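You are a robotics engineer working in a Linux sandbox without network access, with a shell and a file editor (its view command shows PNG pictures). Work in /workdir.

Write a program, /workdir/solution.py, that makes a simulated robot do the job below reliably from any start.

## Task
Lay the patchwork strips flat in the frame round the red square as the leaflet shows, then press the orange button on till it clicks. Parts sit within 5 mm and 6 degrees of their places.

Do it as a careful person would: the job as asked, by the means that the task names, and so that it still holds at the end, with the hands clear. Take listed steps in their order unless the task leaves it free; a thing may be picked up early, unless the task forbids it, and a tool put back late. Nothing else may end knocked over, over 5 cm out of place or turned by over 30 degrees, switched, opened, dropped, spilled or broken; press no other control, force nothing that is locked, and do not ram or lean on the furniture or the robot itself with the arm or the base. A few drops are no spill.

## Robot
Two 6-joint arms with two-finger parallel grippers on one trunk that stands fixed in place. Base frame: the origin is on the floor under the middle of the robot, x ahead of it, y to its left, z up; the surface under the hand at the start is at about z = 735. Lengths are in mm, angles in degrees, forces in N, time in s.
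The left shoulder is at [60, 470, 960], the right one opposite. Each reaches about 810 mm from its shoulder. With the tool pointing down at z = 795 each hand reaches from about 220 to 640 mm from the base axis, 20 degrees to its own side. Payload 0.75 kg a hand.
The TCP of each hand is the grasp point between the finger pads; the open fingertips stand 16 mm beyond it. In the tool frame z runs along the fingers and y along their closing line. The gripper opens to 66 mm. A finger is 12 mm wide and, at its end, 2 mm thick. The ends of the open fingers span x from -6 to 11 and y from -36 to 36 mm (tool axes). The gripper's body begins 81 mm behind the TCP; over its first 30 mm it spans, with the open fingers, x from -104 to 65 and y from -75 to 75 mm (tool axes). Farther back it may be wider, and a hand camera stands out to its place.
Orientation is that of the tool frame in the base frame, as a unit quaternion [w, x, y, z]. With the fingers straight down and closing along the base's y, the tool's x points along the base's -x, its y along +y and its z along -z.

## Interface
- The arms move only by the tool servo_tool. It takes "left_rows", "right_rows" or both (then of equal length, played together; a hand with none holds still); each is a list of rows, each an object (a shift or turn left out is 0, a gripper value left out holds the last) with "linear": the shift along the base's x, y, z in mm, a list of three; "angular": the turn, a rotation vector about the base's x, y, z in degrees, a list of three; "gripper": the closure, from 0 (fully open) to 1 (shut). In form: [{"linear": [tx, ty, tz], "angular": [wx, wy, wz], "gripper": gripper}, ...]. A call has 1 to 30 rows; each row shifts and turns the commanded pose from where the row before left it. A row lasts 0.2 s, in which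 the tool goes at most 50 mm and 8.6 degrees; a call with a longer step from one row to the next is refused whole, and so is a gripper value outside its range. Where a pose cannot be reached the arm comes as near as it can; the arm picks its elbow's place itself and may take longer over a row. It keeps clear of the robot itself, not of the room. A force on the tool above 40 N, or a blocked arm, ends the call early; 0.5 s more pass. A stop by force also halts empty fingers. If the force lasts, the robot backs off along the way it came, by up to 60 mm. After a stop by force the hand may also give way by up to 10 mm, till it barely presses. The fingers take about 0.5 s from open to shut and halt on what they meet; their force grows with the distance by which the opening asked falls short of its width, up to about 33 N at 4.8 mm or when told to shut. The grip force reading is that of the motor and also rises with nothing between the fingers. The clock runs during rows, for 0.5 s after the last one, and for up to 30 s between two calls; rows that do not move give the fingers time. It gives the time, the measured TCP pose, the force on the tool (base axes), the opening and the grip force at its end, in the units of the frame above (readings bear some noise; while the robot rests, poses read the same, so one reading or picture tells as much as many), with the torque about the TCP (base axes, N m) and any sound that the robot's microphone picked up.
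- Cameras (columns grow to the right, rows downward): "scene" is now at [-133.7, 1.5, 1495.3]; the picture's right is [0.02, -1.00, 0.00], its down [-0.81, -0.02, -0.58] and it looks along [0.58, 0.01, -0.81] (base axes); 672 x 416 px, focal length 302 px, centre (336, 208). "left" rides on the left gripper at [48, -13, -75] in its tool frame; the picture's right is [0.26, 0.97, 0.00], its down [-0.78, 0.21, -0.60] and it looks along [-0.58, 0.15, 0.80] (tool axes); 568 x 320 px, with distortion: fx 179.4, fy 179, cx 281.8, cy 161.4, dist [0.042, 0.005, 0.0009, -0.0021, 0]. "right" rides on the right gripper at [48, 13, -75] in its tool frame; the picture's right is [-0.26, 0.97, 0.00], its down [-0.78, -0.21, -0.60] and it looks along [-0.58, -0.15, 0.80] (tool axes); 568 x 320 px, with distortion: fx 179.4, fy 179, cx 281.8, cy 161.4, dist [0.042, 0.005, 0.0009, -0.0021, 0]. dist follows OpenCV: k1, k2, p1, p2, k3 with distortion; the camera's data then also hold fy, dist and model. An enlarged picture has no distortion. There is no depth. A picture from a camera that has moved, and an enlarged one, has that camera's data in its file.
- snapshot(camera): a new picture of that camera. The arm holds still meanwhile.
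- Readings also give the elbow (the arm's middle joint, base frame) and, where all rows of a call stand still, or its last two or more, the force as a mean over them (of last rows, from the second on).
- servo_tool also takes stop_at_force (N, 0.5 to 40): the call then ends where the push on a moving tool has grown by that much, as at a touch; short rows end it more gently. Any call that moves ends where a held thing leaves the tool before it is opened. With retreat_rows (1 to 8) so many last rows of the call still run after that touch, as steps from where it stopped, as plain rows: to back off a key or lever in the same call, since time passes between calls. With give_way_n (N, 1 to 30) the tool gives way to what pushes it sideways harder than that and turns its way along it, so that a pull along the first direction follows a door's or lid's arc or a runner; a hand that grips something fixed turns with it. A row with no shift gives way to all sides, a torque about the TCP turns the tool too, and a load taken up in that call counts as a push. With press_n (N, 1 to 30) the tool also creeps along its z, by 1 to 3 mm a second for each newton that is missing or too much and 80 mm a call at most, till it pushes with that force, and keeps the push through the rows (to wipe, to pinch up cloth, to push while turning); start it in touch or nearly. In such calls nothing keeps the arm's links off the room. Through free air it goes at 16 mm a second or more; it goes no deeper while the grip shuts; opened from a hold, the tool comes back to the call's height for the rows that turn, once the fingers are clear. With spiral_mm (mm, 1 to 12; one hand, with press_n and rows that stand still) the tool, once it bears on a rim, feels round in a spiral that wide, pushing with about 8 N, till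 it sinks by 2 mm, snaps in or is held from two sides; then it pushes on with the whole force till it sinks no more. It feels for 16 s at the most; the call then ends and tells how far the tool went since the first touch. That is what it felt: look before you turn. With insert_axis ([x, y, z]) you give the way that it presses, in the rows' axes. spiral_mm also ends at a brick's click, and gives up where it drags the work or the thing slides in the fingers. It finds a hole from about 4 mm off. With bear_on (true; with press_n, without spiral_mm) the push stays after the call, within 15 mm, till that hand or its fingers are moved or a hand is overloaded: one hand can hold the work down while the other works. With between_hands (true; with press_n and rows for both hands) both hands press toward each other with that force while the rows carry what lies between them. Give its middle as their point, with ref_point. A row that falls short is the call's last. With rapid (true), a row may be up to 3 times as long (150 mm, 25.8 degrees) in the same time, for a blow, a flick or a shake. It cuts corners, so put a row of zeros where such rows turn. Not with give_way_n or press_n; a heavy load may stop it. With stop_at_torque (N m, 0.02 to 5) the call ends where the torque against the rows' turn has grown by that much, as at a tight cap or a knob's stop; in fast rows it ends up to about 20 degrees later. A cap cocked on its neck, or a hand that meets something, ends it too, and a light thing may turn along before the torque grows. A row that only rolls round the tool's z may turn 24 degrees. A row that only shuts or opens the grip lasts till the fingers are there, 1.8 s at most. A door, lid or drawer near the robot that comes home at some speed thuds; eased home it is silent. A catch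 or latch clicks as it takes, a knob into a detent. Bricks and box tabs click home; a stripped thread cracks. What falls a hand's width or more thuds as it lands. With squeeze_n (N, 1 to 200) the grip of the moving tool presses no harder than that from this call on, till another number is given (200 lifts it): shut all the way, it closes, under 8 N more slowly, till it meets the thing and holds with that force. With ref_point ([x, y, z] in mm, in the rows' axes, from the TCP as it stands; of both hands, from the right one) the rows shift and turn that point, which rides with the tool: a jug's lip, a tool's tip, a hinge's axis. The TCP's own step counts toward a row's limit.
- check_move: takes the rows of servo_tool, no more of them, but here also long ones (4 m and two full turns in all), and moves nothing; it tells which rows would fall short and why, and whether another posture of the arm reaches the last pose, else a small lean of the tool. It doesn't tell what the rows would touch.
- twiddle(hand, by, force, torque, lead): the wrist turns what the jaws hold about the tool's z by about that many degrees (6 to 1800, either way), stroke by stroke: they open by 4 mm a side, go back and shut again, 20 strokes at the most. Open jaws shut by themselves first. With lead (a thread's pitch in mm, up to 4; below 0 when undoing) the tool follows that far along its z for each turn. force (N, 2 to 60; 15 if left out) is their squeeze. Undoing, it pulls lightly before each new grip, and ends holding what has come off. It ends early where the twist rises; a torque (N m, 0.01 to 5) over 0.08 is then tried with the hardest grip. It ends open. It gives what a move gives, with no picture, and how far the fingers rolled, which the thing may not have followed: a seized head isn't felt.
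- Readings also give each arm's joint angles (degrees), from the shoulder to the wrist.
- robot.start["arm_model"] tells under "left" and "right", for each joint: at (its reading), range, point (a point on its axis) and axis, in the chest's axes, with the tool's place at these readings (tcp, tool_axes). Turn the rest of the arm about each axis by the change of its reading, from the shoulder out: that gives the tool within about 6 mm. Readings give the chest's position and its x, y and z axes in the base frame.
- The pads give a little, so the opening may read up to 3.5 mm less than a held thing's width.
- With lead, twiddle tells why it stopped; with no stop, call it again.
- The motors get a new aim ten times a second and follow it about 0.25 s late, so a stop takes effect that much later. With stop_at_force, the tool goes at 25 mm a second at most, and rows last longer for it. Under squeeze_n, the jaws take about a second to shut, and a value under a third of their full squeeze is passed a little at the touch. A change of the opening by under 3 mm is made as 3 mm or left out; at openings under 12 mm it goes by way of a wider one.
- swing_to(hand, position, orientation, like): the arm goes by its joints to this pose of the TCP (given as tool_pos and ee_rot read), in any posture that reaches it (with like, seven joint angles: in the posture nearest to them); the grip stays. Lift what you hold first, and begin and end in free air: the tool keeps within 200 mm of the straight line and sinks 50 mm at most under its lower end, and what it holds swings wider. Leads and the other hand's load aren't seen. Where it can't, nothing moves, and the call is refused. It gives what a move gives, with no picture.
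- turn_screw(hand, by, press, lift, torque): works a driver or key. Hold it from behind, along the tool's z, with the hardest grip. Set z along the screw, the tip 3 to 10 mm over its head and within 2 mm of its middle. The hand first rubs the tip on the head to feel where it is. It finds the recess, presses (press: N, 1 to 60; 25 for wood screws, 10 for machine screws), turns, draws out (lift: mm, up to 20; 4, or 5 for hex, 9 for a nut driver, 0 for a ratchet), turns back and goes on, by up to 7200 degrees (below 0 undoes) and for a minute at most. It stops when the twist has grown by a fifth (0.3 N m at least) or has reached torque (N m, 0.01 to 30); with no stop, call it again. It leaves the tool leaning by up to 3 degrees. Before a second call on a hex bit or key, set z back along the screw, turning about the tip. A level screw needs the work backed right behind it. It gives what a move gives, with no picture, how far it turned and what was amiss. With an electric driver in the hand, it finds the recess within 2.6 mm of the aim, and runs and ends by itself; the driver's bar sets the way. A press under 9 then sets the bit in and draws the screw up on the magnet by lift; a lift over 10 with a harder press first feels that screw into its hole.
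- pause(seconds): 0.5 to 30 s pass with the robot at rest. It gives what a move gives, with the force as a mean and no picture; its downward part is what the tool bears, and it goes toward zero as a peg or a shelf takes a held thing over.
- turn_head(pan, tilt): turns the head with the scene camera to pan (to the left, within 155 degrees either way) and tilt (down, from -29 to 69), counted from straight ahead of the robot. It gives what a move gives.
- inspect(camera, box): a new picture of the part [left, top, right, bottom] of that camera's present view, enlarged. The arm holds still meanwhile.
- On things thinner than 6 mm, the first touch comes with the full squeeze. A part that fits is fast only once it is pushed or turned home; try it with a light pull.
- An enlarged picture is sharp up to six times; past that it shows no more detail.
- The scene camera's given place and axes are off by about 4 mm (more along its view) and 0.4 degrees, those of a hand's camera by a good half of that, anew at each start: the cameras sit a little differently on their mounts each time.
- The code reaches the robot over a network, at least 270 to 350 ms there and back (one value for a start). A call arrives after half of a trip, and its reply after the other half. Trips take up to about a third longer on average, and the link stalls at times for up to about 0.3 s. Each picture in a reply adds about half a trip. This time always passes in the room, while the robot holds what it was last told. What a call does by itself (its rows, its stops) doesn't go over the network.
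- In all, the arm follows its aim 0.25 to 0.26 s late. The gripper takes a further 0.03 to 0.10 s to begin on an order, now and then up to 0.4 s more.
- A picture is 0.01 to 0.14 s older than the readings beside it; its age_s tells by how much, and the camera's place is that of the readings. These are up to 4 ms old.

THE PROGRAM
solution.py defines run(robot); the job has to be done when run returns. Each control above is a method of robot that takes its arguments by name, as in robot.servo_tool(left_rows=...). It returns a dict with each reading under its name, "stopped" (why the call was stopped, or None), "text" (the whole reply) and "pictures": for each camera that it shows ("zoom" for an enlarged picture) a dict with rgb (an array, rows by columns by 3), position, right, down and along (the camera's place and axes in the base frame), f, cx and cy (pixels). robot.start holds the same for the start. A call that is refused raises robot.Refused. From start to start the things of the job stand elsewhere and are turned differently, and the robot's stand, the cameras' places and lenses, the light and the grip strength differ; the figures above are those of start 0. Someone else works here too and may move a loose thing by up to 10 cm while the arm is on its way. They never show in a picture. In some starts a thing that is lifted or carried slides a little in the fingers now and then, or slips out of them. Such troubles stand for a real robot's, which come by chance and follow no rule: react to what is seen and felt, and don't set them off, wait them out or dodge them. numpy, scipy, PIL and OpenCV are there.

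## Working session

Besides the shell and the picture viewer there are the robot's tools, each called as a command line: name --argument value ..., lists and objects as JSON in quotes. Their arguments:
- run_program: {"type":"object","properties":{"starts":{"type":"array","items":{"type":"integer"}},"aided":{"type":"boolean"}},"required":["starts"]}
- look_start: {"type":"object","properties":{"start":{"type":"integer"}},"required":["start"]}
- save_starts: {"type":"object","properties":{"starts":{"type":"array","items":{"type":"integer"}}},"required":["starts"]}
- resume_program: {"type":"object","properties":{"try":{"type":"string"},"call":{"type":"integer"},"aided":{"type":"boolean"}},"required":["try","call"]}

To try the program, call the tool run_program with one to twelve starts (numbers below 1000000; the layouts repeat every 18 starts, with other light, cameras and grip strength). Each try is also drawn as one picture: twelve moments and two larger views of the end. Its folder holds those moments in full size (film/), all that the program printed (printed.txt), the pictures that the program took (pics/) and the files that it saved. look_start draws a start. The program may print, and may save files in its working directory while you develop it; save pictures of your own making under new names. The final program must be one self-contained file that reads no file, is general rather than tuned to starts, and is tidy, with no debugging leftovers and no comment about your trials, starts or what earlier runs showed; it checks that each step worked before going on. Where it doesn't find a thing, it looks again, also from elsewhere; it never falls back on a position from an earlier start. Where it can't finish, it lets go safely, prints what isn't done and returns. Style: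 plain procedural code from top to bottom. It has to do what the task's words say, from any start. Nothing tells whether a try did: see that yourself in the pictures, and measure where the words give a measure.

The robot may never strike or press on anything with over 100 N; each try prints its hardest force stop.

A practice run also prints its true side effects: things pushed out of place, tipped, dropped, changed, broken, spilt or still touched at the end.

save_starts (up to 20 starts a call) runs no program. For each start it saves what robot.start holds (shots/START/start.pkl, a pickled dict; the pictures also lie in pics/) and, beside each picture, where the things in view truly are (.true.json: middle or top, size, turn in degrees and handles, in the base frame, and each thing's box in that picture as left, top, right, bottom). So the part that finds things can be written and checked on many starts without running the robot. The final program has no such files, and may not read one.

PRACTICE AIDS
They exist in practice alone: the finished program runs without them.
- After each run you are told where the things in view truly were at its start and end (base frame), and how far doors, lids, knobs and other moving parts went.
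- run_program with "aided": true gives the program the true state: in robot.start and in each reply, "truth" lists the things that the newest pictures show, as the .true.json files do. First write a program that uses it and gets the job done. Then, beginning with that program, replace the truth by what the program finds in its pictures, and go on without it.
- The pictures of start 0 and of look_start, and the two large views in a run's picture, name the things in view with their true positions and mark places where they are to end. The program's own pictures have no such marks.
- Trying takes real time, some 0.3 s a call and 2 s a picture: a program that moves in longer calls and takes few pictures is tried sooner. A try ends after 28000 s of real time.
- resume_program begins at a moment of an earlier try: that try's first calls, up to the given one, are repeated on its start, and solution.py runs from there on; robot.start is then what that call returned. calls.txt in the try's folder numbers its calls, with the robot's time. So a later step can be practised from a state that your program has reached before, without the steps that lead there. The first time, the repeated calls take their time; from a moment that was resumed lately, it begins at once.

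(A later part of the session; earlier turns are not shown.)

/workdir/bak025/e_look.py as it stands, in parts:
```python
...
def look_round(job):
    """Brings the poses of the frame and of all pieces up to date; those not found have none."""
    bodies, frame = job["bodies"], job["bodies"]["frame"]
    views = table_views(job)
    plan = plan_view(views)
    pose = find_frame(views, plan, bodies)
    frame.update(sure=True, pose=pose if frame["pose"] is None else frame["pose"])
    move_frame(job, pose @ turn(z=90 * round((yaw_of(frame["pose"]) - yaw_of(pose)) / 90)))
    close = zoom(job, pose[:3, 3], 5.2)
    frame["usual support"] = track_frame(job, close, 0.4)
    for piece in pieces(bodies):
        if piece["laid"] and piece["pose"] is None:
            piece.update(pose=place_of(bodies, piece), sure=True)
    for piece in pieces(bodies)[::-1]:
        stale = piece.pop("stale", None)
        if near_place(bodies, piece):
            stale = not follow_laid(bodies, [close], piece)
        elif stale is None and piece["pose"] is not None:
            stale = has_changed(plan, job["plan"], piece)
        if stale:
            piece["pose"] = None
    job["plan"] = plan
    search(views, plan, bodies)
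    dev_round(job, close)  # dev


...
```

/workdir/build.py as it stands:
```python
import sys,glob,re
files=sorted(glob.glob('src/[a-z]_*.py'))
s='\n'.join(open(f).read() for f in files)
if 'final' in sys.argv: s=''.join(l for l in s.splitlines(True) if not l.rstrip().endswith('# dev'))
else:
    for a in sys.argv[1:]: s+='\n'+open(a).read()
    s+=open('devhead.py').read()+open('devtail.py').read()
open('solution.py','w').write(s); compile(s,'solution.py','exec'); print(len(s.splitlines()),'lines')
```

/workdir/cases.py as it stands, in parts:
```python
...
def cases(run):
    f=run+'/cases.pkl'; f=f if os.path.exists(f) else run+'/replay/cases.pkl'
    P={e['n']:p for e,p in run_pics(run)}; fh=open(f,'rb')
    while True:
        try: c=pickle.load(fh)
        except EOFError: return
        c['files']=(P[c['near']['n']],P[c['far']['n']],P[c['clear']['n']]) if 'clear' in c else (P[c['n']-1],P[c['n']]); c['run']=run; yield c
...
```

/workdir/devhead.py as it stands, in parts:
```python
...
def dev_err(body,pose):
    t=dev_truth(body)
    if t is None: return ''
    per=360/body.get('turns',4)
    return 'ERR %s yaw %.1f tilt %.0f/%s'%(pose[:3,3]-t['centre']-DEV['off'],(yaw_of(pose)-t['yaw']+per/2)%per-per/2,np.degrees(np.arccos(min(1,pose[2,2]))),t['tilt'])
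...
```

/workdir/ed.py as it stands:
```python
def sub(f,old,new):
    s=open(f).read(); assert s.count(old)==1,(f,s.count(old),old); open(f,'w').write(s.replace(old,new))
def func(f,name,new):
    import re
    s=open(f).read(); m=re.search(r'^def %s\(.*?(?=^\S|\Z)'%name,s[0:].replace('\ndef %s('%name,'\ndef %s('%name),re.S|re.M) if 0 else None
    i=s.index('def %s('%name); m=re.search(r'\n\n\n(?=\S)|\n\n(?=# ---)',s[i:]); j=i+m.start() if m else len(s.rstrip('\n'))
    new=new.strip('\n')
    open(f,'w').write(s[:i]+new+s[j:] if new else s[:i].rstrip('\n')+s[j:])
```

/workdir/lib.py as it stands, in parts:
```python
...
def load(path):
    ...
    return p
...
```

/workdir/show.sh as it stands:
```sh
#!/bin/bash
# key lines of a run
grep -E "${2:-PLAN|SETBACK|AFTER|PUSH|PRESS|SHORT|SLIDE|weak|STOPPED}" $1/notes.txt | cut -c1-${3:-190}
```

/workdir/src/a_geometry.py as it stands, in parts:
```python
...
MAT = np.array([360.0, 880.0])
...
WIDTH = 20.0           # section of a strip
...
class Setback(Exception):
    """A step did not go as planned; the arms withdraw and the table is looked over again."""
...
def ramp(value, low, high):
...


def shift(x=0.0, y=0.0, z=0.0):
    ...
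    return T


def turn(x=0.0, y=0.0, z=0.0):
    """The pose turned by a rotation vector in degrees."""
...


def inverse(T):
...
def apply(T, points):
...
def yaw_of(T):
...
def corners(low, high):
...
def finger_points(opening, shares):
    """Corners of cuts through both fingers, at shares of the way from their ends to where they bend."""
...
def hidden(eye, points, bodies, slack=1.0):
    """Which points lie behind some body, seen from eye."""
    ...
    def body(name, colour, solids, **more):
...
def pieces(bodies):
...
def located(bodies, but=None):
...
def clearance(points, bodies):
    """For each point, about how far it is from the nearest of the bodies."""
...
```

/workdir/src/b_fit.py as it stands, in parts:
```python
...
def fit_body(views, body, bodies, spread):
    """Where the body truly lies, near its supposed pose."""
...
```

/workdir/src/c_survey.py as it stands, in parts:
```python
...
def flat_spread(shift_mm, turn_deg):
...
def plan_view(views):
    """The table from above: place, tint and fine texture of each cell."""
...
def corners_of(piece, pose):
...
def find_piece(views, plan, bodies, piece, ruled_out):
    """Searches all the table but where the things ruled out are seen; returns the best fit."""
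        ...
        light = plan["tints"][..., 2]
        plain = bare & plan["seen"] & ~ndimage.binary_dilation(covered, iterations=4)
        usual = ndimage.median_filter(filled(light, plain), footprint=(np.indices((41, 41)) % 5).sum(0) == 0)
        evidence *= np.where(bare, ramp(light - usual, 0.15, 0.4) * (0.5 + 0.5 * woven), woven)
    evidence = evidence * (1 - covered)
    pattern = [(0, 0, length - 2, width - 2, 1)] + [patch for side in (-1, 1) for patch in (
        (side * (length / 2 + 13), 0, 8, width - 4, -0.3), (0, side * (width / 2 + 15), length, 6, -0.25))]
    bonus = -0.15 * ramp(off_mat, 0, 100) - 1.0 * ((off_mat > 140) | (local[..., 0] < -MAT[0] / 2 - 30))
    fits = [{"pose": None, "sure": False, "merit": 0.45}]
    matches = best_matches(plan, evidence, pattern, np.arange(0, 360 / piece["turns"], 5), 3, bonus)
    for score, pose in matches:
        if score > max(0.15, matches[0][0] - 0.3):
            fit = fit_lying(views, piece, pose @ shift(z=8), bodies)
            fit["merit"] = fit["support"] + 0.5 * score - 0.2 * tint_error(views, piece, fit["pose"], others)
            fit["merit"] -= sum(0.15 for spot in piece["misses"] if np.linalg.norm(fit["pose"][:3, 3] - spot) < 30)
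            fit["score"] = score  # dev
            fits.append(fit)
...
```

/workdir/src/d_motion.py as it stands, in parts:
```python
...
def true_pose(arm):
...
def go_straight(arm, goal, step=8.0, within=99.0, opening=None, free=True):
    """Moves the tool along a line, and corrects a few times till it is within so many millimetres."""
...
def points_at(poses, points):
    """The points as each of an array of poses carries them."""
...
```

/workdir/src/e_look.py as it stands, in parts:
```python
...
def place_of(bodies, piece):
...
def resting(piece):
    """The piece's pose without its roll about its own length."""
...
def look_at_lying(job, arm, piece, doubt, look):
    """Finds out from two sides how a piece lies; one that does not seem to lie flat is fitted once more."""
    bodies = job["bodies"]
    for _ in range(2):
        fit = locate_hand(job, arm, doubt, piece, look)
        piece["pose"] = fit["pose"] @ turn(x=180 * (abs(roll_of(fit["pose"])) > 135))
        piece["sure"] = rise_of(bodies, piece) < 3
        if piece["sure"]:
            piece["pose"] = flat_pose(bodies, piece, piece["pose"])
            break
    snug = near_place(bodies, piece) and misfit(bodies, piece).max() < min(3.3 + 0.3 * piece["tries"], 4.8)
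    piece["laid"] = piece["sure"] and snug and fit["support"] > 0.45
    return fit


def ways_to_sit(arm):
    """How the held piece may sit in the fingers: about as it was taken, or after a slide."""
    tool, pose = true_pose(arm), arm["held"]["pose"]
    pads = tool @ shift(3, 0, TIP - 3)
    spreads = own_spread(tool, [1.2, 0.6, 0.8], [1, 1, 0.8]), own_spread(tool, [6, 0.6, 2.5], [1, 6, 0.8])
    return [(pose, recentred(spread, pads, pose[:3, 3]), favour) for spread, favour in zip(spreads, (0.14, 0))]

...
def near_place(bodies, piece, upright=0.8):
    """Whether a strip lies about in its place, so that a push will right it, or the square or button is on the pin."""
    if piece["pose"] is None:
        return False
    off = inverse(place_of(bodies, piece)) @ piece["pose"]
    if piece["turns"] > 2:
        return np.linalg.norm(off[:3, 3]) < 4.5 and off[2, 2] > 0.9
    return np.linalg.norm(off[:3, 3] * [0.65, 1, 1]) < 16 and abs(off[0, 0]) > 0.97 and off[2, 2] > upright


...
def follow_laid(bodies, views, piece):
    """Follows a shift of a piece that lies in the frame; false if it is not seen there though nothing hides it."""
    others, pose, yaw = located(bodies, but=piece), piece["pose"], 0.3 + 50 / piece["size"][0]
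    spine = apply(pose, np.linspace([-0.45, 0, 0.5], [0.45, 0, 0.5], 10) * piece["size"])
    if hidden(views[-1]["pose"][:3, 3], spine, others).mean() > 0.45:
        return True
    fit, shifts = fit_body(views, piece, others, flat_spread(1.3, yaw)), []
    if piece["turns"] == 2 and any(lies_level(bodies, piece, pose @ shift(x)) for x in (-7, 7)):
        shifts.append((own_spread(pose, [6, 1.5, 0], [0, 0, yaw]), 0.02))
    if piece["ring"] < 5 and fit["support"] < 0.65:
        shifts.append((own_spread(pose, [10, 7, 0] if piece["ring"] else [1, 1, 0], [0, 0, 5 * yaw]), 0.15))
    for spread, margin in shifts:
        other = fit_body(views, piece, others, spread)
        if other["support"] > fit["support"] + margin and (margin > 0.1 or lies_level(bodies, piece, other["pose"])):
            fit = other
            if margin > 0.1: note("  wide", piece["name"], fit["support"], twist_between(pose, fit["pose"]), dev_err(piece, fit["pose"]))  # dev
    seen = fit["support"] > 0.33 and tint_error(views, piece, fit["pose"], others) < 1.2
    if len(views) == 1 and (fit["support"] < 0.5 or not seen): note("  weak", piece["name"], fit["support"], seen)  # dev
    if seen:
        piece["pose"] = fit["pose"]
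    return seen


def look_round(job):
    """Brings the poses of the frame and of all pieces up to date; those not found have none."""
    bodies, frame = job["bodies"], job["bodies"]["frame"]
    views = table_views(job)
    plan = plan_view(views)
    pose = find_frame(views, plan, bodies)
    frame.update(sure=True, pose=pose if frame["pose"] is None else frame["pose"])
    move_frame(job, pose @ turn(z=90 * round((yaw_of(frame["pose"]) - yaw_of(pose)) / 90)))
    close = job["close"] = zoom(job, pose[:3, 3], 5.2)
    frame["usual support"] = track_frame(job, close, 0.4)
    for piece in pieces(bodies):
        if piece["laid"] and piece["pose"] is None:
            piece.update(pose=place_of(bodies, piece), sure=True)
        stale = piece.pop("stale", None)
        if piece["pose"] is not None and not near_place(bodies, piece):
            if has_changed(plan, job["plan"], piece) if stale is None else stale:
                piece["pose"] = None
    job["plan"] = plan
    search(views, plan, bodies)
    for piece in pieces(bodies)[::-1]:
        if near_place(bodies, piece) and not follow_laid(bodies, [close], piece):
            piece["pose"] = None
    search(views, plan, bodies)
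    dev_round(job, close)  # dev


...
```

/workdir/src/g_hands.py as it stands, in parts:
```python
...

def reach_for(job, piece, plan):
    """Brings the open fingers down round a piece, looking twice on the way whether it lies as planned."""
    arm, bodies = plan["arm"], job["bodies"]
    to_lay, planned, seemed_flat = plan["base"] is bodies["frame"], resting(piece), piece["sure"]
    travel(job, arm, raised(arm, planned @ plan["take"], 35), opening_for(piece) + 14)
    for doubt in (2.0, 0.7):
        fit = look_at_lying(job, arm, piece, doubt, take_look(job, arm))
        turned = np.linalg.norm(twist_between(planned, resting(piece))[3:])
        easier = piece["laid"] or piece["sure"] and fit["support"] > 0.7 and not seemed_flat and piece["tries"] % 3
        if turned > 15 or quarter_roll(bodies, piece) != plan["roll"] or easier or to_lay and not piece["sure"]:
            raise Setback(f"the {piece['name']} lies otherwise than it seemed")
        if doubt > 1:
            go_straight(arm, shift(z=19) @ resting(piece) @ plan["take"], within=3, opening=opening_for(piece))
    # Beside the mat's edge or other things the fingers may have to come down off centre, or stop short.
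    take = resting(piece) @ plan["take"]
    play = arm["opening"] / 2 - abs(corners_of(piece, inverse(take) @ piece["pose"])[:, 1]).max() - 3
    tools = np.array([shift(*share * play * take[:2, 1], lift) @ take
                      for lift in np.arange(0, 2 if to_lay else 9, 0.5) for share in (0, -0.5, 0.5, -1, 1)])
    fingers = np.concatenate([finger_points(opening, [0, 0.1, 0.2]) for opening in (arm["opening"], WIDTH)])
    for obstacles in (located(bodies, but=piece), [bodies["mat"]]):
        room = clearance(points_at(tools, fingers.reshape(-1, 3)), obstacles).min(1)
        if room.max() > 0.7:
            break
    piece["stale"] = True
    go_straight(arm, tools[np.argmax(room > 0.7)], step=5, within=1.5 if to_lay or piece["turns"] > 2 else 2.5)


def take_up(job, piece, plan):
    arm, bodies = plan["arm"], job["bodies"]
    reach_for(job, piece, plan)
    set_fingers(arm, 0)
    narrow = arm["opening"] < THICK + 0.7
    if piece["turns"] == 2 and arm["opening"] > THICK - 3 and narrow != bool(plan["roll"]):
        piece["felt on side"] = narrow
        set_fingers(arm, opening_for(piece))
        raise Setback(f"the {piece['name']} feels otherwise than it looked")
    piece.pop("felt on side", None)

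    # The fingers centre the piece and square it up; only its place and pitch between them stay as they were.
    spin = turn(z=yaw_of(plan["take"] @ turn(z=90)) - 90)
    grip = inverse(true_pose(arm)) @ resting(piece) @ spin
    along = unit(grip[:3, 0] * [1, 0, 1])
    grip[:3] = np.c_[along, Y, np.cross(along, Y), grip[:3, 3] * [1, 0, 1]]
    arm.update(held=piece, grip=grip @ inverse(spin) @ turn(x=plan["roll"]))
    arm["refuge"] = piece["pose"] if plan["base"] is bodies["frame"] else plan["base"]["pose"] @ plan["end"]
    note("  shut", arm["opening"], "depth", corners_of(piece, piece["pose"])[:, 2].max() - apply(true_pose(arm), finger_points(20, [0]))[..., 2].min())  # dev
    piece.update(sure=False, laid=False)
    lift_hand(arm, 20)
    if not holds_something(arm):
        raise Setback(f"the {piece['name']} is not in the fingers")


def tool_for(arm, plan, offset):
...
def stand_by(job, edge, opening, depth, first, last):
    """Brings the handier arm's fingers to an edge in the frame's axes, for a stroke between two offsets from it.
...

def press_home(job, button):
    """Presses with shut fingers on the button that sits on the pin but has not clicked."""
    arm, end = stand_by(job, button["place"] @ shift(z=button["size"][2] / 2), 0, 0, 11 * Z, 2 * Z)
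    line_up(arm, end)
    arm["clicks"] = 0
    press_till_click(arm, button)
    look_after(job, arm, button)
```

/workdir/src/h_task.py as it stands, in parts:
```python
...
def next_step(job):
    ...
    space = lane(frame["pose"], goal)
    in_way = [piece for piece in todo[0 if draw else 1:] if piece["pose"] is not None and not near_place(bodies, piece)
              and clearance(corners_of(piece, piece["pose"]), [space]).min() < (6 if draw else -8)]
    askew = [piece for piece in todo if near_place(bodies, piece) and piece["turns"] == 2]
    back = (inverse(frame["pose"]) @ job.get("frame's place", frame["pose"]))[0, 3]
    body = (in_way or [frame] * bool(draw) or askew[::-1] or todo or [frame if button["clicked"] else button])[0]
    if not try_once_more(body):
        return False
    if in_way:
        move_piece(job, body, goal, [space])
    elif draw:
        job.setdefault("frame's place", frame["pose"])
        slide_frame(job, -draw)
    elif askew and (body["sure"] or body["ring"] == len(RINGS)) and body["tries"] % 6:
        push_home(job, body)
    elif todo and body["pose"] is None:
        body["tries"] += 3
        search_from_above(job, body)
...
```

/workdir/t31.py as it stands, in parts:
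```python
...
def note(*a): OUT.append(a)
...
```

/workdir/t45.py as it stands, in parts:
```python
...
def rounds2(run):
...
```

```bash
cd /workdir && cat > t47.py <<'E'
from t45 import *
RW=sum((pickle.load(open(f'/tmp/laid{k}.pkl','rb')) for k in (0,1)),[])
last={}; want=defaultdict(list); nb=defaultdict(int)
for run,n,name,e,s,te,t,fr in RW:
    bad=np.linalg.norm(e[:2])>5; k=(run,name); nb[k]+=bad
    if (bad and nb[k]<3) or (not bad and k in last and s<last[k]-0.1): want[run,n].append((name,bad))
    last[k]=s
out=[]
for run in sorted({r for r,n in want})[int(sys.argv[1])::2]:
    C=[]; fh=open('runs/'+run+'/cases.pkl','rb')
    while True:
        try: c=pickle.load(fh); C.append((c['n'],c['poses']))
        except EOFError: break
    for R in rounds2('runs/'+run):
        if (run,R['n']) not in want: continue
        nxt=[p for n,p in C if n>R['n']]
        if not nxt: continue
        B=R['B']; V=R['views'](); close=R['close'](); plan=plan_view(V)
        for p in pieces(B):
            if p['pose'] is None: p.update(pose=nxt[0][p['name']][0],sure=nxt[0][p['name']][1])
        for name,bad in want[run,R['n']]:
            p=B[name]; others=located(B,but=p)
            spine=apply(p['pose'],np.linspace([-0.45,0,0.5],[0.45,0,0.5],10)*p['size'])
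            if hidden(close['pose'][:3,3],spine,others).mean()>.45: continue
            s=fit_body([close],p,others,flat_spread(1.3,0.3+50/p['size'][0]))['support']; res=[]
            for ruled in (others,[b for b in others if 'size' not in b or b['colour']==p['colour']]):
                f=find_piece([close]+V,plan,B,p,ruled)
                res.append(None if f['pose'] is None else (f['support'],f['sure'],(inverse(place_of(B,p))@f['pose'])[:3,3]-R['true'][name][0]))
            out.append((run,R['n'],name,bad,s,res))
    pickle.dump(out,open(f'/tmp/riv{sys.argv[1]}.pkl','wb'))
print('done')
E
export OMP_NUM_THREADS=1 OPENBLAS_NUM_THREADS=1; (timeout 570 python3 t47.py 0 & timeout 570 python3 t47.py 1; wait)
cat > t48.py <<'E'
import pickle,numpy as np
np.set_printoptions(precision=1,suppress=True,linewidth=200)
R=sum((pickle.load(open(f'/tmp/riv{k}.pkl','rb')) for k in (0,1)),[])
print(len(R))
for run,n,name,bad,s,res in sorted(R,key=lambda r:not r[3]):
    if bad or any(r and r[0]>s+.03 and np.linalg.norm(r[2])>3.5 for r in res):
        print(run,n,name[:11],bad,'%.2f'%s,*[r and '| %.2f %s %s'%r for r in res])
E
python3 t48.py
```

```text
done
done
473
025_start10 585 cream 80 mm True 0.71 | 0.92 False [-0.1 -2.3  3.3] | 0.92 False [-0.1 -2.2  3.3]
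025_start10 603 cream 80 mm True 0.90 | 0.93 False [-0.9 -2.2  2.8] | 0.93 False [-0.9 -2.2  2.8]
025_start10 624 yellow 100  True 0.51 | 0.87 True [-0.5 -0.5  0. ] | 0.78 True [-4.7  0.2  0. ]
025_start10 643 yellow 100  True 0.52 | 0.85 True [-0.2  0.2  0. ] | 0.85 True [-0.2  0.2  0. ]
025_start10 683 yellow 40 m True 0.68 | 0.93 False [-0.4 -3.   4. ] | 0.93 False [-0.4 -3.   4. ]
025_start10 683 pink 60 mm  True 0.31 | 0.94 False [ 2.9 -0.1  4.6] | 0.94 False [ 2.9 -0.1  4.6]
025_start10 712 yellow 40 m True 0.78 | 0.73 True [71.5  9.4  0. ] | 0.73 True [71.5  9.4  0. ]
025_start10 712 pink 60 mm  True 0.28 | 0.89 False [ 3.1 -0.3  4.5] | 0.89 False [ 3.  -0.4  4.4]
025_start2 466 cream 80 mm True 0.25 | 0.85 True [-0.7  0.4  0. ] | 0.85 True [-0.7  0.4  0. ]
025_start2 492 cream 80 mm True 0.33 | 0.85 True [-0.8  0.4  0. ] | 0.85 True [-0.8  0.4  0. ]
025_start14 596 cream 80 mm True 0.45 | 0.69 False [-0.4 -3.9  5.2] | 0.76 False [ 1.1 -3.2  3.6]
025_start14 611 cream 80 mm True 0.45 | 0.62 False [-20.2  -1.1   4.6] | 0.78 False [ 1.1 -3.   3.2]
025_start14 611 yellow 100  True 0.73 | 0.73 True [-27.1   1.7 -10. ] | 0.73 True [-27.1   1.7 -10. ]
025_start8 403 cream 80 mm True 0.50 | 0.79 True [-0.3 -0.8  0. ] | 0.79 True [-0.3 -0.8  0. ]
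025_start8 434 cream 80 mm True 0.44 | 0.83 True [-0.6 -0.8  0. ] | 0.83 True [-0.6 -0.8  0. ]
027_start30 392 cream 80 mm True 0.46 | 0.84 True [-0.3 -0.3  0. ] | 0.84 True [-0.3 -0.3  0. ]
027_start30 418 cream 80 mm True 0.50 | 0.82 True [-0.3 -0.2  0. ] | 0.82 True [-0.3 -0.2  0. ]
027_start460 545 cream 80 mm True 0.51 | 0.84 True [ 1.1 -0.3  0. ] | 0.84 True [ 1.1 -0.2  0. ]
027_start460 564 cream 80 mm True 0.56 | 0.84 True [ 0.8 -0.3  0. ] | 0.84 True [ 0.9 -0.4  0. ]
027_start460 737 yellow 100  True 0.75 | 0.81 False [2.5 0.1 4.2] | 0.81 False [2.6 0.1 4.2]
027_start460 737 green 100 m True 0.44 | 0.84 True [-0.3 -0.1  0. ] | 0.84 True [-0.3 -0.1  0. ]
027_start460 751 yellow 100  True 0.73 | 0.82 False [1.7 0.4 3.9] | 0.82 False [1.7 0.4 3.9]
027_start460 751 green 100 m True 0.43 | 0.86 True [-0.2  0.1  0. ] | 0.86 True [-0.2  0.1  0. ]
025_start13 259 red square False 0.64 | 0.71 False [-4.1 -1.8  6.5] | 0.70 False [-4.2 -1.9  6.7]
025_start13 594 green 100 m False 0.60 | 0.75 False [-19.3   3.7   3.9] | 0.53 False [-2.4 14.2 19.7]
025_start2 657 cream 80 mm False 0.39 | 0.87 True [-0.2 -0.2  0. ] | 0.60 False [ -2.6 -15.5  18.9]
025_start2 762 green 100 m False 0.61 | 0.75 False [-19.6   2.6   3.1] | 0.56 False [ 2.8 13.4 18.6]
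025_start7 456 yellow 40 m False 0.55 | 0.81 True [ 0.1 -0.8  0. ] | 0.61 False [  0.3 -16.9  20.7]
025_start7 783 yellow 100  False 0.55 | 0.61 False [ 3.1 -1.9  0.8] | 0.61 False [ 3.  -2.   0.9]
025_start9 308 red square False 0.57 | 0.88 False [-3.7 -0.5  6.4] | 0.85 False [-3.9 -0.5  6.6]
026_start18 651 green 100 m False 0.64 | 0.73 False [-19.8   3.4   4.5] | 0.56 False [-0.  11.1 16.4]
026_start4 781 yellow 160  False 0.72 | 0.87 False [19.3 -3.5  4.3] | 0.87 False [19.3 -3.6  4.3]
026_start9 320 red square False 0.54 | 0.75 False [-4.1  0.7  6. ] | 0.76 False [-4.1  0.7  6. ]
026_start9 860 yellow 160  False 0.67 | 0.87 False [19.1 -3.9  3.6] | 0.82 False [-19.3  -5.    4.7]
027_start34 538 cream 80 mm False 0.64 | 0.82 False [21.4 -2.9  4.4] | 0.63 False [  0.4 -13.5  17.5]
027_start34 626 yellow 40 m False 0.78 | 0.82 False [ 0.  -2.7  3.2] | 0.68 False [-0.4 -1.8 13.2]
027_start41 612 pink 120 mm False 0.64 | 0.80 False [20.2 -0.2  2.4] | 0.63 True [0.8 0.3 0. ]
027_start41 632 green 100 m False 0.68 | 0.75 False [-19.6   3.7   4.8] | 0.54 False [ 0.8 12.1 17.3]
027_start5072 763 red square False 0.49 | 0.83 False [-3.6 -0.2  6.4] | 0.83 False [-3.6 -0.2  6.4]
025_start12 317 red square False 0.51 | 0.72 False [-3.2 -0.5  5.7] | 0.72 False [-3.3 -0.4  5.7]
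025_start12 369 red square False 0.59 | 0.85 False [-4.3  0.4  5.6] | 0.85 False [-4.3  0.4  5.6]
025_start14 421 red square False 0.68 | 0.62 True [ 0.2 -1.9  0. ] | 0.81 False [-3.4 -2.3  5.7]
025_start14 1046 green 100 m False 0.62 | 0.75 False [-19.1   3.5   4.5] | 0.53 False [-0.1 13.  18.8]
026_start19 568 green 100 m False 0.73 | 0.78 False [-21.4   3.1   4.5] | 0.83 False [-0.8  2.2 15. ]
026_start7 316 red square False 0.65 | 0.62 True [ 0.4 -0.5  0. ] | 0.77 False [-4.1 -0.4  6.3]
026_start7 605 green 100 m False 0.68 | 0.74 False [-18.8   2.5   4. ] | 0.52 False [ 1.1 11.6 16.6]
027_start112 339 yellow 40 m False 0.75 | 0.93 False [ 0.5 -1.4  3.9] | 0.71 False [  0.3 -13.5  19.5]
027_start112 496 cream 80 mm False 0.59 | 0.66 True [-0.2 -0.3  0. ] | 0.66 False [  0.5 -14.7  18.8]
027_start112 526 green 100 m False 0.65 | 0.87 False [-0.5  3.6  5.8] | 0.58 False [ 0.1 11.2 17.1]
027_start223 652 green 100 m False 0.48 | 0.74 False [-19.1   2.3   4.3] | 0.53 False [ 0.9 11.4 17.5]
027_start223 822 yellow 160  False 0.61 | 0.77 False [-19.1  -2.3   3.9] | 0.92 False [ 1.  -3.8  5.5]
027_start35 244 red square False 0.57 | 0.80 False [-2.8 -0.9  4.9] | 0.79 False [-2.8 -0.9  4.8]
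027_start35 340 yellow 40 m False 0.58 | 0.62 False [ -0.7 -15.2  20.1] | 0.61 False [ -0.9 -15.1  20. ]
027_start460 970 red square False 0.56 | 0.83 False [-4.4  0.7  5.7] | 0.83 False [-4.4  0.7  5.8]
027_start460 1191 blue 80 mm  False 0.84 | 0.91 False [-3.2 -0.   4. ] | 0.91 False [-3.2 -0.   4. ]
```

```bash
cd /workdir && cat > e1.py <<'E'
from ed import *
H,F,G,C,E='src/h_task.py','src/f_plan.py','src/g_hands.py','src/c_survey.py','src/e_look.py'
sub(C,'{"pose": None, "sure": False, "merit": 0.45}','{"pose": None, "sure": False, "support": 0.0, "merit": 0.45}')
sub(E,'''in the frame; false if it is not seen there though nothing hides it."""''','''in the frame, and tells how well it shows there: 0 if not, 1 if hidden."""''')
sub(E,'''others).mean() > 0.45:
        return True''','''others).mean() > 0.45:
        return 1.0''')
sub(E,'''        piece["pose"] = fit["pose"]
    return seen
''','''        piece["pose"] = fit["pose"]
    return fit["support"] * seen


def check_laid(views, plan, bodies, piece):
    """Makes sure that a piece still lies by its place, for its neighbours' edges can pass for its own."""
    agreement = follow_laid(bodies, views[:1], piece)
    if agreement == 0:
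        piece["pose"] = None
    elif agreement < 0.8 and piece["turns"] == 2:
        rival = find_piece(views, plan, bodies, piece, located(bodies, but=piece))
        gain = rival["support"] - agreement
        if gain > 0.3 or gain > 0.1 and (rival["sure"] or np.linalg.norm((rival["pose"] - piece["pose"])[:3, 3]) > 32):
            note("  rival", piece["name"], agreement, gain, rival["sure"], (rival["pose"] - piece["pose"])[:3, 3], dev_err(piece, rival["pose"]))  # dev
            piece.update(pose=rival["pose"], sure=rival["sure"], laid=piece["laid"] and rival["sure"])
''')
sub(E,'''        if near_place(bodies, piece) and not follow_laid(bodies, [close], piece):
            piece["pose"] = None
''','''        if near_place(bodies, piece):
            check_laid([close, *views], plan, bodies, piece)
''')
sub(E,'''    return np.linalg.norm(off[:3, 3] * [0.65, 1, 1]) < 16 and abs(off[0, 0]) > 0.97 and off[2, 2] > upright''',
'''    leeway = 16 + piece["size"][0] / 4 * X
    return np.linalg.norm(off[:3, 3] / leeway) < 1 and abs(off[0, 0]) > 0.97 and off[2, 2] > upright''')
s=open(G).read(); i=s.index("    # Beside the mat's edge or other things the fingers may"); j=s.index('def take_up')
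s=s[:i]+'''    tool = fingers_round(bodies, piece, plan, 2 if to_lay else 9)
    piece["stale"] = True
    go_straight(arm, tool, step=5, within=1.5 if to_lay or piece["turns"] > 2 else 2.5)


'''+s[j:]
s=s.replace('def reach_for(','''def fingers_round(bodies, piece, plan, highest):
    """The tool pose for a take; beside other things the fingers may have to come down off centre, or stop short."""
    take, opening = resting(piece) @ plan["take"], plan["arm"]["opening"]
    play = opening / 2 - abs(corners_of(piece, inverse(take) @ piece["pose"])[:, 1]).max() - 3
    top = corners_of(piece, inverse(resting(piece)) @ piece["pose"])[:, 2].max()
    depth = top - apply(plan["take"], finger_points(0, [0]))[..., 2].min()
    tools = np.array([shift(*share * play * take[:2, 1], lift) @ take
                      for lift in np.arange(0, min(highest, depth - 2.4), 0.5) for share in (0, -0.5, 0.5, -1, 1)])
    fingers = np.array([finger_points(width, [0, 0.1, 0.2]) for width in (opening, WIDTH)]).reshape(-1, 3)
    room = clearance(points_at(tools, fingers), located(bodies, but=piece)).min(1)
    if room.max() < 0.7:
        note("  ROOM", room.max())  # dev
        piece["hemmed in"] = True
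        if room.max() < -1.5 and piece["tries"] % 3:
            raise Setback(f"there is no room for the fingers at the {piece['name']}")
        room = clearance(points_at(tools, fingers), [bodies["mat"]]).min(1)
    return tools[np.argmax(room >= 0.7)]


def reach_for(''')
s=s.replace('def press_home(','''def shove(job, piece):
    """Pushes a piece that is hemmed in from behind, till there is room beside its front end."""
    bodies, (length, width, thick) = job["bodies"], piece["size"]
    others, random, options = located(bodies, but=piece), np.random.default_rng(piece["tries"]), []
    for yaw in np.arange(0, 360, 360 / piece["turns"]):
        edge = resting(piece) @ turn(z=yaw) @ shift(-length / 2, 0, thick / 2)
        edge = shift(*edge[:3, 3]) @ turn(z=yaw_of(edge))
        behind = clearance(apply(edge, corners([-9, -5, -7], [-4, 5, -6])), others).min()
        chance = 0.4 * piece["tries"] * random.random()
        for front in length + np.arange(20, 160, 10):
            ahead = apply(edge, np.mgrid[length:front:5, -0.3 * width:0.3 * width:3j, -7:-6].reshape(3, -1).T)
            beside = clearance(apply(edge, corners([front - 28, -width, -7], [front, width, -6])), others).min()
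            brink = apply(inverse(bodies["mat"]["pose"]), ahead)[:, 0].min() + MAT[0] / 2
            cost = 4 * ramp(behind, 1, -3) + 3 * ramp(beside, 2, -3) + (clearance(ahead, others) < 0).sum() / 4
            options.append((cost + 20 * ramp(brink, 15, 0) + front / 60 + chance, edge, front - length))
    _, edge, distance = min(options, key=lambda option: option[0])
    note("SHOVE", piece["name"], edge[:3, 0], distance)  # dev
    arm, end = stand_by(job, inverse(bodies["frame"]["pose"]) @ edge, 0, 7, -8 * X, distance * X)
    piece["stale"] = True
    go_straight(arm, end, step=4, free=False)
    go_straight(arm, shift(*-4 * edge[:3, 0]) @ true_pose(arm), step=2, free=False)


def press_home(''')
open(G,'w').write(s)
sub(G,'''        raise Setback(f"the {piece['name']} is not in the fingers")
''','''        raise Setback(f"the {piece['name']} is not in the fingers")
    piece["hemmed in"] = False
''')
sub(H,'''    if in_way:
''','''    if body.pop("hemmed in", False) and body["pose"] is not None and not near_place(bodies, body):
        shove(job, body)
    elif in_way:
''')
E
python3 e1.py && python3 build.py && sed -n '630,637p' runs/027_start30/calls.txt | cut -c1-120
```

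```text
2037 lines
630 1296.5 s servo_tool
631 1297.8 s servo_tool
632 1300.3 s servo_tool
633 1305.2 s servo_tool
634 1305.5 s inspect
635 1306.1 s inspect
636 1308.5 s inspect
637 1316.1 s servo_tool
```

resume_program --try "027_start30" --call 633 --aided true

```text
start 30: the program crashed; ended at 1305 s after 0 calls; force stops 1, the hardest at 40 N; side effects: none; picture: runs/028_start30/film.png
truly, at the start (base frame, mm): patchwork frame middle [510.0, -10.0, 755.0], turned -90.0 degrees; red centre square middle [343.0, -70.0, 749.0], turned -78.0 degrees; yellow patchwork strip middle [346.0, 118.0, 749.0], turned -1.0 degrees; pink patchwork strip middle [426.0, -160.0, 749.0], turned 4.0 degrees; teal patchwork strip middle [538.0, 435.0, 748.0], turned -159.0 degrees; blue patchwork strip middle [608.0, 180.0, 749.0], turned -88.0 degrees; cream patchwork strip middle [304.0, -346.0, 749.0], turned -116.0 degrees; yellow patchwork strip middle [348.0, 387.0, 749.0], turned -169.0 degrees; green patchwork strip middle [511.0, -410.0, 749.0], turned 179.0 degrees; purple patchwork strip middle [482.0, -200.0, 749.0], turned 3.0 degrees; pink patchwork strip middle [351.0, 238.0, 749.0], turned -95.0 degrees; white patchwork strip middle [358.0, -230.0, 749.0], turned -90.0 degrees; blue patchwork strip middle [633.0, 315.0, 749.0], turned 102.0 degrees; teal patchwork strip middle [546.0, 220.0, 749.0], turned -90.0 degrees; yellow patchwork strip middle [434.0, -334.0, 749.0], turned -89.0 degrees; cream patchwork strip middle [487.0, 304.0, 749.0], turned -89.0 degrees
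truly, at the end (base frame, mm): patchwork frame middle [417.0, -64.0, 755.0], turned -87.0 degrees; red centre square middle [417.0, -64.0, 756.0], turned -177.0 degrees; yellow patchwork strip middle [446.0, -62.0, 756.0], turned 93.0 degrees; pink patchwork strip middle [428.0, -93.0, 756.0], turned 3.0 degrees; teal patchwork strip middle [387.0, -74.0, 756.0], turned -87.0 degrees; blue patchwork strip middle [416.0, -33.0, 756.0], turned 3.0 degrees; cream patchwork strip middle [467.0, -60.0, 756.0], turned -88.0 degrees; yellow patchwork strip middle [431.0, -114.0, 756.0], turned -176.0 degrees; green patchwork strip middle [367.0, -75.0, 756.0], turned -87.0 degrees; purple patchwork strip middle [484.0, -187.0, 749.0], turned 4.0 degrees; pink patchwork strip middle [351.0, 238.0, 749.0], turned -95.0 degrees; white patchwork strip middle [358.0, -257.0, 749.0], turned -90.0 degrees; blue patchwork strip middle [633.0, 315.0, 749.0], turned 102.0 degrees; teal patchwork strip middle [546.0, 220.0, 749.0], turned -90.0 degrees; yellow patchwork strip middle [434.0, -334.0, 749.0], turned -89.0 degrees; cream patchwork strip middle [487.0, 304.0, 749.0], turned -89.0 degrees
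calls 0 real 970 cpu 1
Traceback (most recent call last):
  File "solution.py", line 2035, in run
    try: _run(BOT)
         ~~~~^^^^^
  File "solution.py", line 1917, in run
    arms = [make_arm(robot, "left", 1), make_arm(robot, "right", -1)]
            ~~~~~~~~^^^^^^^^^^^^^^^^^^
  File "solution.py", line 751, in make_arm
    arm["given camera"] = arm["camera"] = inverse(arm["read"]) @ as_view(robot.start["pictures"][name])["pose"]
                                                                         ~~~~~~~~~~~~~~~~~~~~~~~^^^^^^
KeyError: 'left'
```

```bash
cd /workdir && cat devtail.py
```

```text
# ---- dev only
import pickle as _pickle, time as _time
LOG=[]; _run=run; _OUT=open('notes.txt','w'); _T0=_time.time()
np.set_printoptions(precision=1,suppress=True,linewidth=200)
class _Proxy:
    def __init__(s,r): s._r=r; s.start=r.start; s.Refused=r.Refused; s.n=0; s.truth=r.start.get('truth'); s.last=r.start
    def __getattr__(s,name):
        def call(**kw):
            out=getattr(s._r,name)(**kw); s.n+=1
            if out.get('pictures') and 'truth' in out: s.truth=out['truth']
            if 'left_tool_pos' in out: s.last=out
            LOG.append(dict(n=s.n,name=name,kw=kw,out={k:v for k,v in out.items() if k!='pictures'}))
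            if out.get('stopped'): note('STOPPED',out['stopped'])
            return out
        return call
def note(*a):
    print(BOT.n,*[round(float(x),2) if isinstance(x,(float,np.floating)) else x for x in a],file=_OUT,flush=True)
def run(robot):
    global BOT
    BOT=_Proxy(robot); open('source.py','w').write(open('solution.py').read())
    try: _run(BOT)
    finally:
        _pickle.dump(LOG,open('log.pkl','wb')); print('calls',BOT.n,'real',round(_time.time()-_T0),'cpu',round(_time.process_time()))
```

```bash
cd /workdir && python3 - <<'E'
from ed import *
sub('devtail.py',"    try: _run(BOT)","    if 'left' not in (robot.start.get('pictures') or {}): BOT.start=dict(robot.start,pictures={c:BOT.snapshot(camera=c)['pictures'][c] for c in('left','right')})\n    try: _run(BOT)")
E
python3 build.py
```

```text
2038 lines
```

resume_program --try "027_start30" --call 633 --aided true

```text
start 30: the program ran to its end; ended at 3778 s after 1179 calls; force stops 0; side effects: none; picture: runs/029_start30/film.png
truly, at the start (base frame, mm): patchwork frame middle [510.0, -10.0, 755.0], turned -90.0 degrees; red centre square middle [343.0, -70.0, 749.0], turned -78.0 degrees; yellow patchwork strip middle [346.0, 118.0, 749.0], turned -1.0 degrees; pink patchwork strip middle [426.0, -160.0, 749.0], turned 4.0 degrees; teal patchwork strip middle [538.0, 435.0, 748.0], turned -159.0 degrees; blue patchwork strip middle [608.0, 180.0, 749.0], turned -88.0 degrees; cream patchwork strip middle [304.0, -346.0, 749.0], turned -116.0 degrees; yellow patchwork strip middle [348.0, 387.0, 749.0], turned -169.0 degrees; green patchwork strip middle [511.0, -410.0, 749.0], turned 179.0 degrees; purple patchwork strip middle [482.0, -200.0, 749.0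], turned 3.0 degrees; pink patchwork strip middle [351.0, 238.0, 749.0], turned -95.0 degrees; white patchwork strip middle [358.0, -230.0, 749.0], turned -90.0 degrees; blue patchwork strip middle [633.0, 315.0, 749.0], turned 102.0 degrees; teal patchwork strip middle [546.0, 220.0, 749.0], turned -90.0 degrees; yellow patchwork strip middle [434.0, -334.0, 749.0], turned -89.0 degrees; cream patchwork strip middle [487.0, 304.0, 749.0], turned -89.0 degrees
truly, at the end (base frame, mm): patchwork frame middle [416.0, -63.0, 755.0], turned -87.0 degrees; red centre square middle [416.0, -63.0, 756.0], turned -177.0 degrees; yellow patchwork strip middle [445.0, -62.0, 756.0], turned 93.0 degrees; pink patchwork strip middle [427.0, -92.0, 756.0], turned 3.0 degrees; teal patchwork strip middle [386.0, -74.0, 756.0], turned -87.0 degrees; blue patchwork strip middle [415.0, -33.0, 756.0], turned 3.0 degrees; cream patchwork strip middle [465.0, -61.0, 756.0], turned -88.0 degrees; yellow patchwork strip middle [428.0, -112.0, 756.0], turned -178.0 degrees; green patchwork strip middle [367.0, -75.0, 756.0], turned -87.0 degrees; purple patchwork strip middle [414.0, -14.0, 756.0], turned -177.0 degrees; pink patchwork strip middle [486.0, -61.0, 756.0], turned -88.0 degrees; white patchwork strip middle [429.0, -133.0, 756.0], turned 2.0 degrees; blue patchwork strip middle [347.0, -77.0, 756.0], turned 93.0 degrees; teal patchwork strip middle [413.0, 6.0, 756.0], turned 3.0 degrees; yellow patchwork strip middle [506.0, -60.0, 756.0], turned 93.0 degrees; cream patchwork strip middle [431.0, -153.0, 756.0], turned 2.0 degrees
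Looking again: the hand has come down on something
Looking again: the hand has come down on something
Looking again: the hand has come down on something
Looking again: the hand has come down on something
Looking again: the hand has come down on something
Looking again: the teal 60 mm strip lies otherwise than it seemed
Looking again: the hand has come down on something
Looking again: the hand has come down on something
Looking again: the hand has come down on something
Looking again: the hand has come down on something
Looking again: the hand has come down on something
Looking again: the hand has come down on something
Looking again: the pink 60 mm strip lies otherwise than it seemed
Looking again: the hand has come down on something
Looking again: the hand has come down on something
Looking again: the hand has come down on something
Looking again: the hand has come down on something
Looking again: the table does not look as it did
Looking again: the table does not look as it did
Looking again: the table does not look as it did
Looking again: the table does not look as it did
Looking again: the table does not look as it did
Looking again: the green 100 mm strip is not in the fingers
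Looking again: the hand has come down on something
Looking again: the yellow 40 mm strip lies otherwise than it seemed
Looking again: the red square lies otherwise than it seemed
Looking again: the hand has come down on something
Looking again: stopped in row 5 (right hand): the held thing left the tool; the commanded pose is now the measured one
Looking again: the table does not look as it did
Looking again: the table does not look as it did
Done: the strips lie in the frame and the button has clicked on.
calls 1179 real 2467 cpu 391
```

```bash
cd /workdir && ./show.sh runs/029_start30 "PLAN|SETBACK|AFTER|PUSH|SHORT|SHOVE|ROOM|rival" 125 | sed 's/ mm strip//; s/slant/sl/; s/ roll 0//; s/the hand has come //; s/ direct.*//; s/SETBACK/!!/; s/ than it seemed//' | tr -s ' ' | awk '$1<860' | paste - - 
```

```text
35 PUSH green 100 1 [ 1.1 1.3 -1.1 0. ]	51 AFTER green 100 True [0.9 0.1 0. 0. ] 0.83
54 PUSH yellow 100 0 [ 1.6 -0.3 0.8 0. ]	71 AFTER yellow 100 True [-0.8 -0.5 0.6 -0. ] 0.8
74 PUSH cream 80 2 [ 0.8 -1. 1.2 0. ]	91 AFTER cream 80 True [ 0.8 -0.1 0.3 0. ] 0.91
94 PUSH blue 80 0 [ 1.3 0.9 -0.7 0. ]	111 AFTER blue 80 True [-0.9 0.7 -0.7 0. ] 0.85
114 PUSH teal 60 2 [ 0.3 -0.8 0.8 0. ]	123 !! down on something
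128 PUSH teal 60 1 [ 0.2 0.4 -0.3 0. ]	138 !! down on something
143 PUSH teal 60 1 [ 0.2 0.5 -0.4 0. ]	154 !! down on something
159 rival teal 60 0.64 0.15 True [ 0. -0.2 0. ] ERR [-0.3 -0.9 0. ] yaw 0.4 tilt 0/0	159 rival pink 60 0.67 0.2 True [ 0.4 -0.3 0. ] ERR [ 0.4 -0.2 0. ] yaw 0.2 tilt 0/0
159 PUSH yellow 100 0 [ 6.4 -1.3 2.3 -0. ]	175 AFTER yellow 100 True [ 0.9 -2.3 2.9 -0. ] 0.76
178 PUSH blue 80 0 [ 5.8 -1.4 2.7 0. ]	195 AFTER blue 80 True [ 1.6 -1.7 2.3 0. ] 0.88
198 PUSH teal 60 0 [ 2.6 -0.9 1.9 0. ]	207 !! down on something
212 rival teal 60 0.73 0.14 True [ 0.1 -0.1 0. ] ERR [ 0.2 -0.6 0. ] yaw 1.1 tilt 0/0	212 PUSH teal 60 2 [ 0.4 -0.8 1.3 -0. ]
221 !! down on something	226 PLAN teal 60 right mat cost 16.89
229 !! the teal 60 lies otherwise	234 PUSH pink 60 2 [ 0.6 -1. 1.7 0. ]
243 !! down on something	248 PUSH cream 80 0 [ 5.4 -4.9 5.4 0. ]
267 AFTER cream 80 False [ 1.5 -3.8 4.1 0. ] 0.86	270 PUSH cream 80 2 [ 1.5 -4.4 4.7 0. ]
288 AFTER cream 80 True [ 1.5 -3.2 3.5 0. ] 0.93	291 PUSH pink 60 2 [ 0.7 -1. 1.7 0. ]
300 !! down on something	305 PUSH pink 60 2 [ 0.7 -1.1 1.8 0. ]
314 !! down on something	319 PUSH cream 80 2 [ 2.8 -5. 5.4 0. ]
337 AFTER cream 80 True [ 3. -2.8 3.3 -0. ] 0.95	340 PUSH pink 60 2 [ 0.7 -0.9 1.6 0. ]
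349 !! down on something	354 PUSH cream 80 2 [ 5.1 -4.9 5.6 -0. ]
372 AFTER cream 80 False [ 5.5 -2.8 3.5 0. ] 0.91	375 PLAN cream 80 right mat cost 10.19
381 ROOM -2.34	386 !! down on something
391 rival yellow 100 0.77 0.12 True [-0.3 -0.2 0. ] ERR [-0.4 -0.2 0. ] yaw 0.4 tilt 0/0	391 rival blue 80 0.74 0.11 True [3. 0.5 0. ] ERR [-0.8 -0.5 0. ] yaw 0.6 tilt 0/0
391 rival pink 60 0.78 0.13 True [ 0. -0.2 0. ] ERR [-0.4 -1. 0. ] yaw 0.2 tilt 0/0	391 PUSH cream 80 0 [ 6.2 -3.2 4. 0. ]
407 AFTER cream 80 True [ 0.1 -3.9 3.9 0. ] 0.9	410 PUSH blue 80 0 [ 5.9 1.4 -0.6 0. ]
427 AFTER blue 80 True [ 0.5 -0.2 0.6 0. ] 0.87	430 PUSH pink 60 0 [ 4.4 -0.3 0.7 0. ]
439 !! down on something	444 PLAN pink 60 right mat cost 17.73
447 !! the pink 60 lies otherwise	452 PUSH yellow 40 1 [-0.1 2.2 -1.7 0. ]
461 !! down on something	466 PUSH yellow 40 1 [0. 0.3 0.1 0. ]
475 !! down on something	480 rival cream 80 0.66 0.18 True [ 0.3 -0. 0. ] ERR [-0.6 -1.5 0. ] yaw -0.3 tilt 0/0
480 rival yellow 40 0.66 0.16 True [0.2 1. 0. ] ERR [-0.8 -1.3 0. ] yaw -0.4 tilt 0/0	480 PUSH yellow 40 2 [ 1.4 -2.4 3.3 0. ]
491 !! down on something	496 PUSH cream 80 0 [ 5.3 -4.1 4.8 -0. ]
513 AFTER cream 80 True [-0.3 -3.6 3.7 0. ] 0.93	516 PUSH yellow 40 1 [ 0.3 1.4 -1.1 0. ]
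526 !! down on something	531 PUSH green 100 0 [ 9.8 4.6 -3.7 0. ]
547 AFTER green 100 False [ 0. 5.5 -5.2 0.9] 0.85	550 PLAN green 100 right mat cost 9.13
553 !! the table does not look as it did	558 PLAN green 100 right mat cost 9.59
561 !! the table does not look as it did	566 PLAN green 100 right mat cost 9.37
569 !! the table does not look as it did	574 PLAN green 100 right mat cost 8.74
577 !! the table does not look as it did	582 PLAN green 100 right mat cost 10.39
585 !! the table does not look as it did	590 PLAN green 100 right mat cost 9.8
599 !! the green 100 is not in the fingers	604 PUSH green 100 1 [-0.7 5.4 -5.4 -0. ]
620 AFTER green 100 True [-0.5 1.5 -1.5 -0. ] 0.82	623 PUSH yellow 100 0 [ 5.4 -2. 2. 0. ]
640 AFTER yellow 100 True [-0.5 -2.4 2.5 -0. ] 0.78	643 PUSH yellow 40 0 [0.3 0. 0.2 0. ]
652 !! down on something	657 PUSH cream 80 2 [ 2.4 -4.9 5.3 0. ]
673 AFTER cream 80 True [ 2.2 -2.4 2.8 0. ] 0.93	676 PLAN yellow 40 right mat cost 18.27
679 !! the yellow 40 lies otherwise	684 PLAN red square right mat cost 16.65
687 !! the red square lies otherwise	692 PLAN purple 120 right mat cost 11.7
699 ROOM -0.52	702 !! down on something
707 SHOVE purple 120 [1. 0.1 0. ] 30.0	722 PLAN purple 120 right frame cost 1.77
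733 SHORT []	733 !! stopped in row 5 (right hand): the held thing left the tool; the commanded pose is now the measured one
738 PLAN purple 120 right mat cost 5.1	759 AFTER purple 120 False True 0.87
764 PLAN purple 120 right frame cost 1.86	794 AFTER purple 120 True [ 1.3 -0.1 0.2 0. ] 0.93
797 PLAN pink 120 left frame cost 1.99	829 AFTER pink 120 True [ 1.4 0.7 -0.6 0. ] 0.94
832 rival blue 80 0.71 0.13 True [-0.4 -0.2 0. ] ERR [-0.3 0.4 0. ] yaw 0.3 tilt 0/0	832 PLAN white 140 right frame cost -0.03
859 AFTER white 140 True [ 1.3 -0.5 0.6 0. ] 0.88	
```

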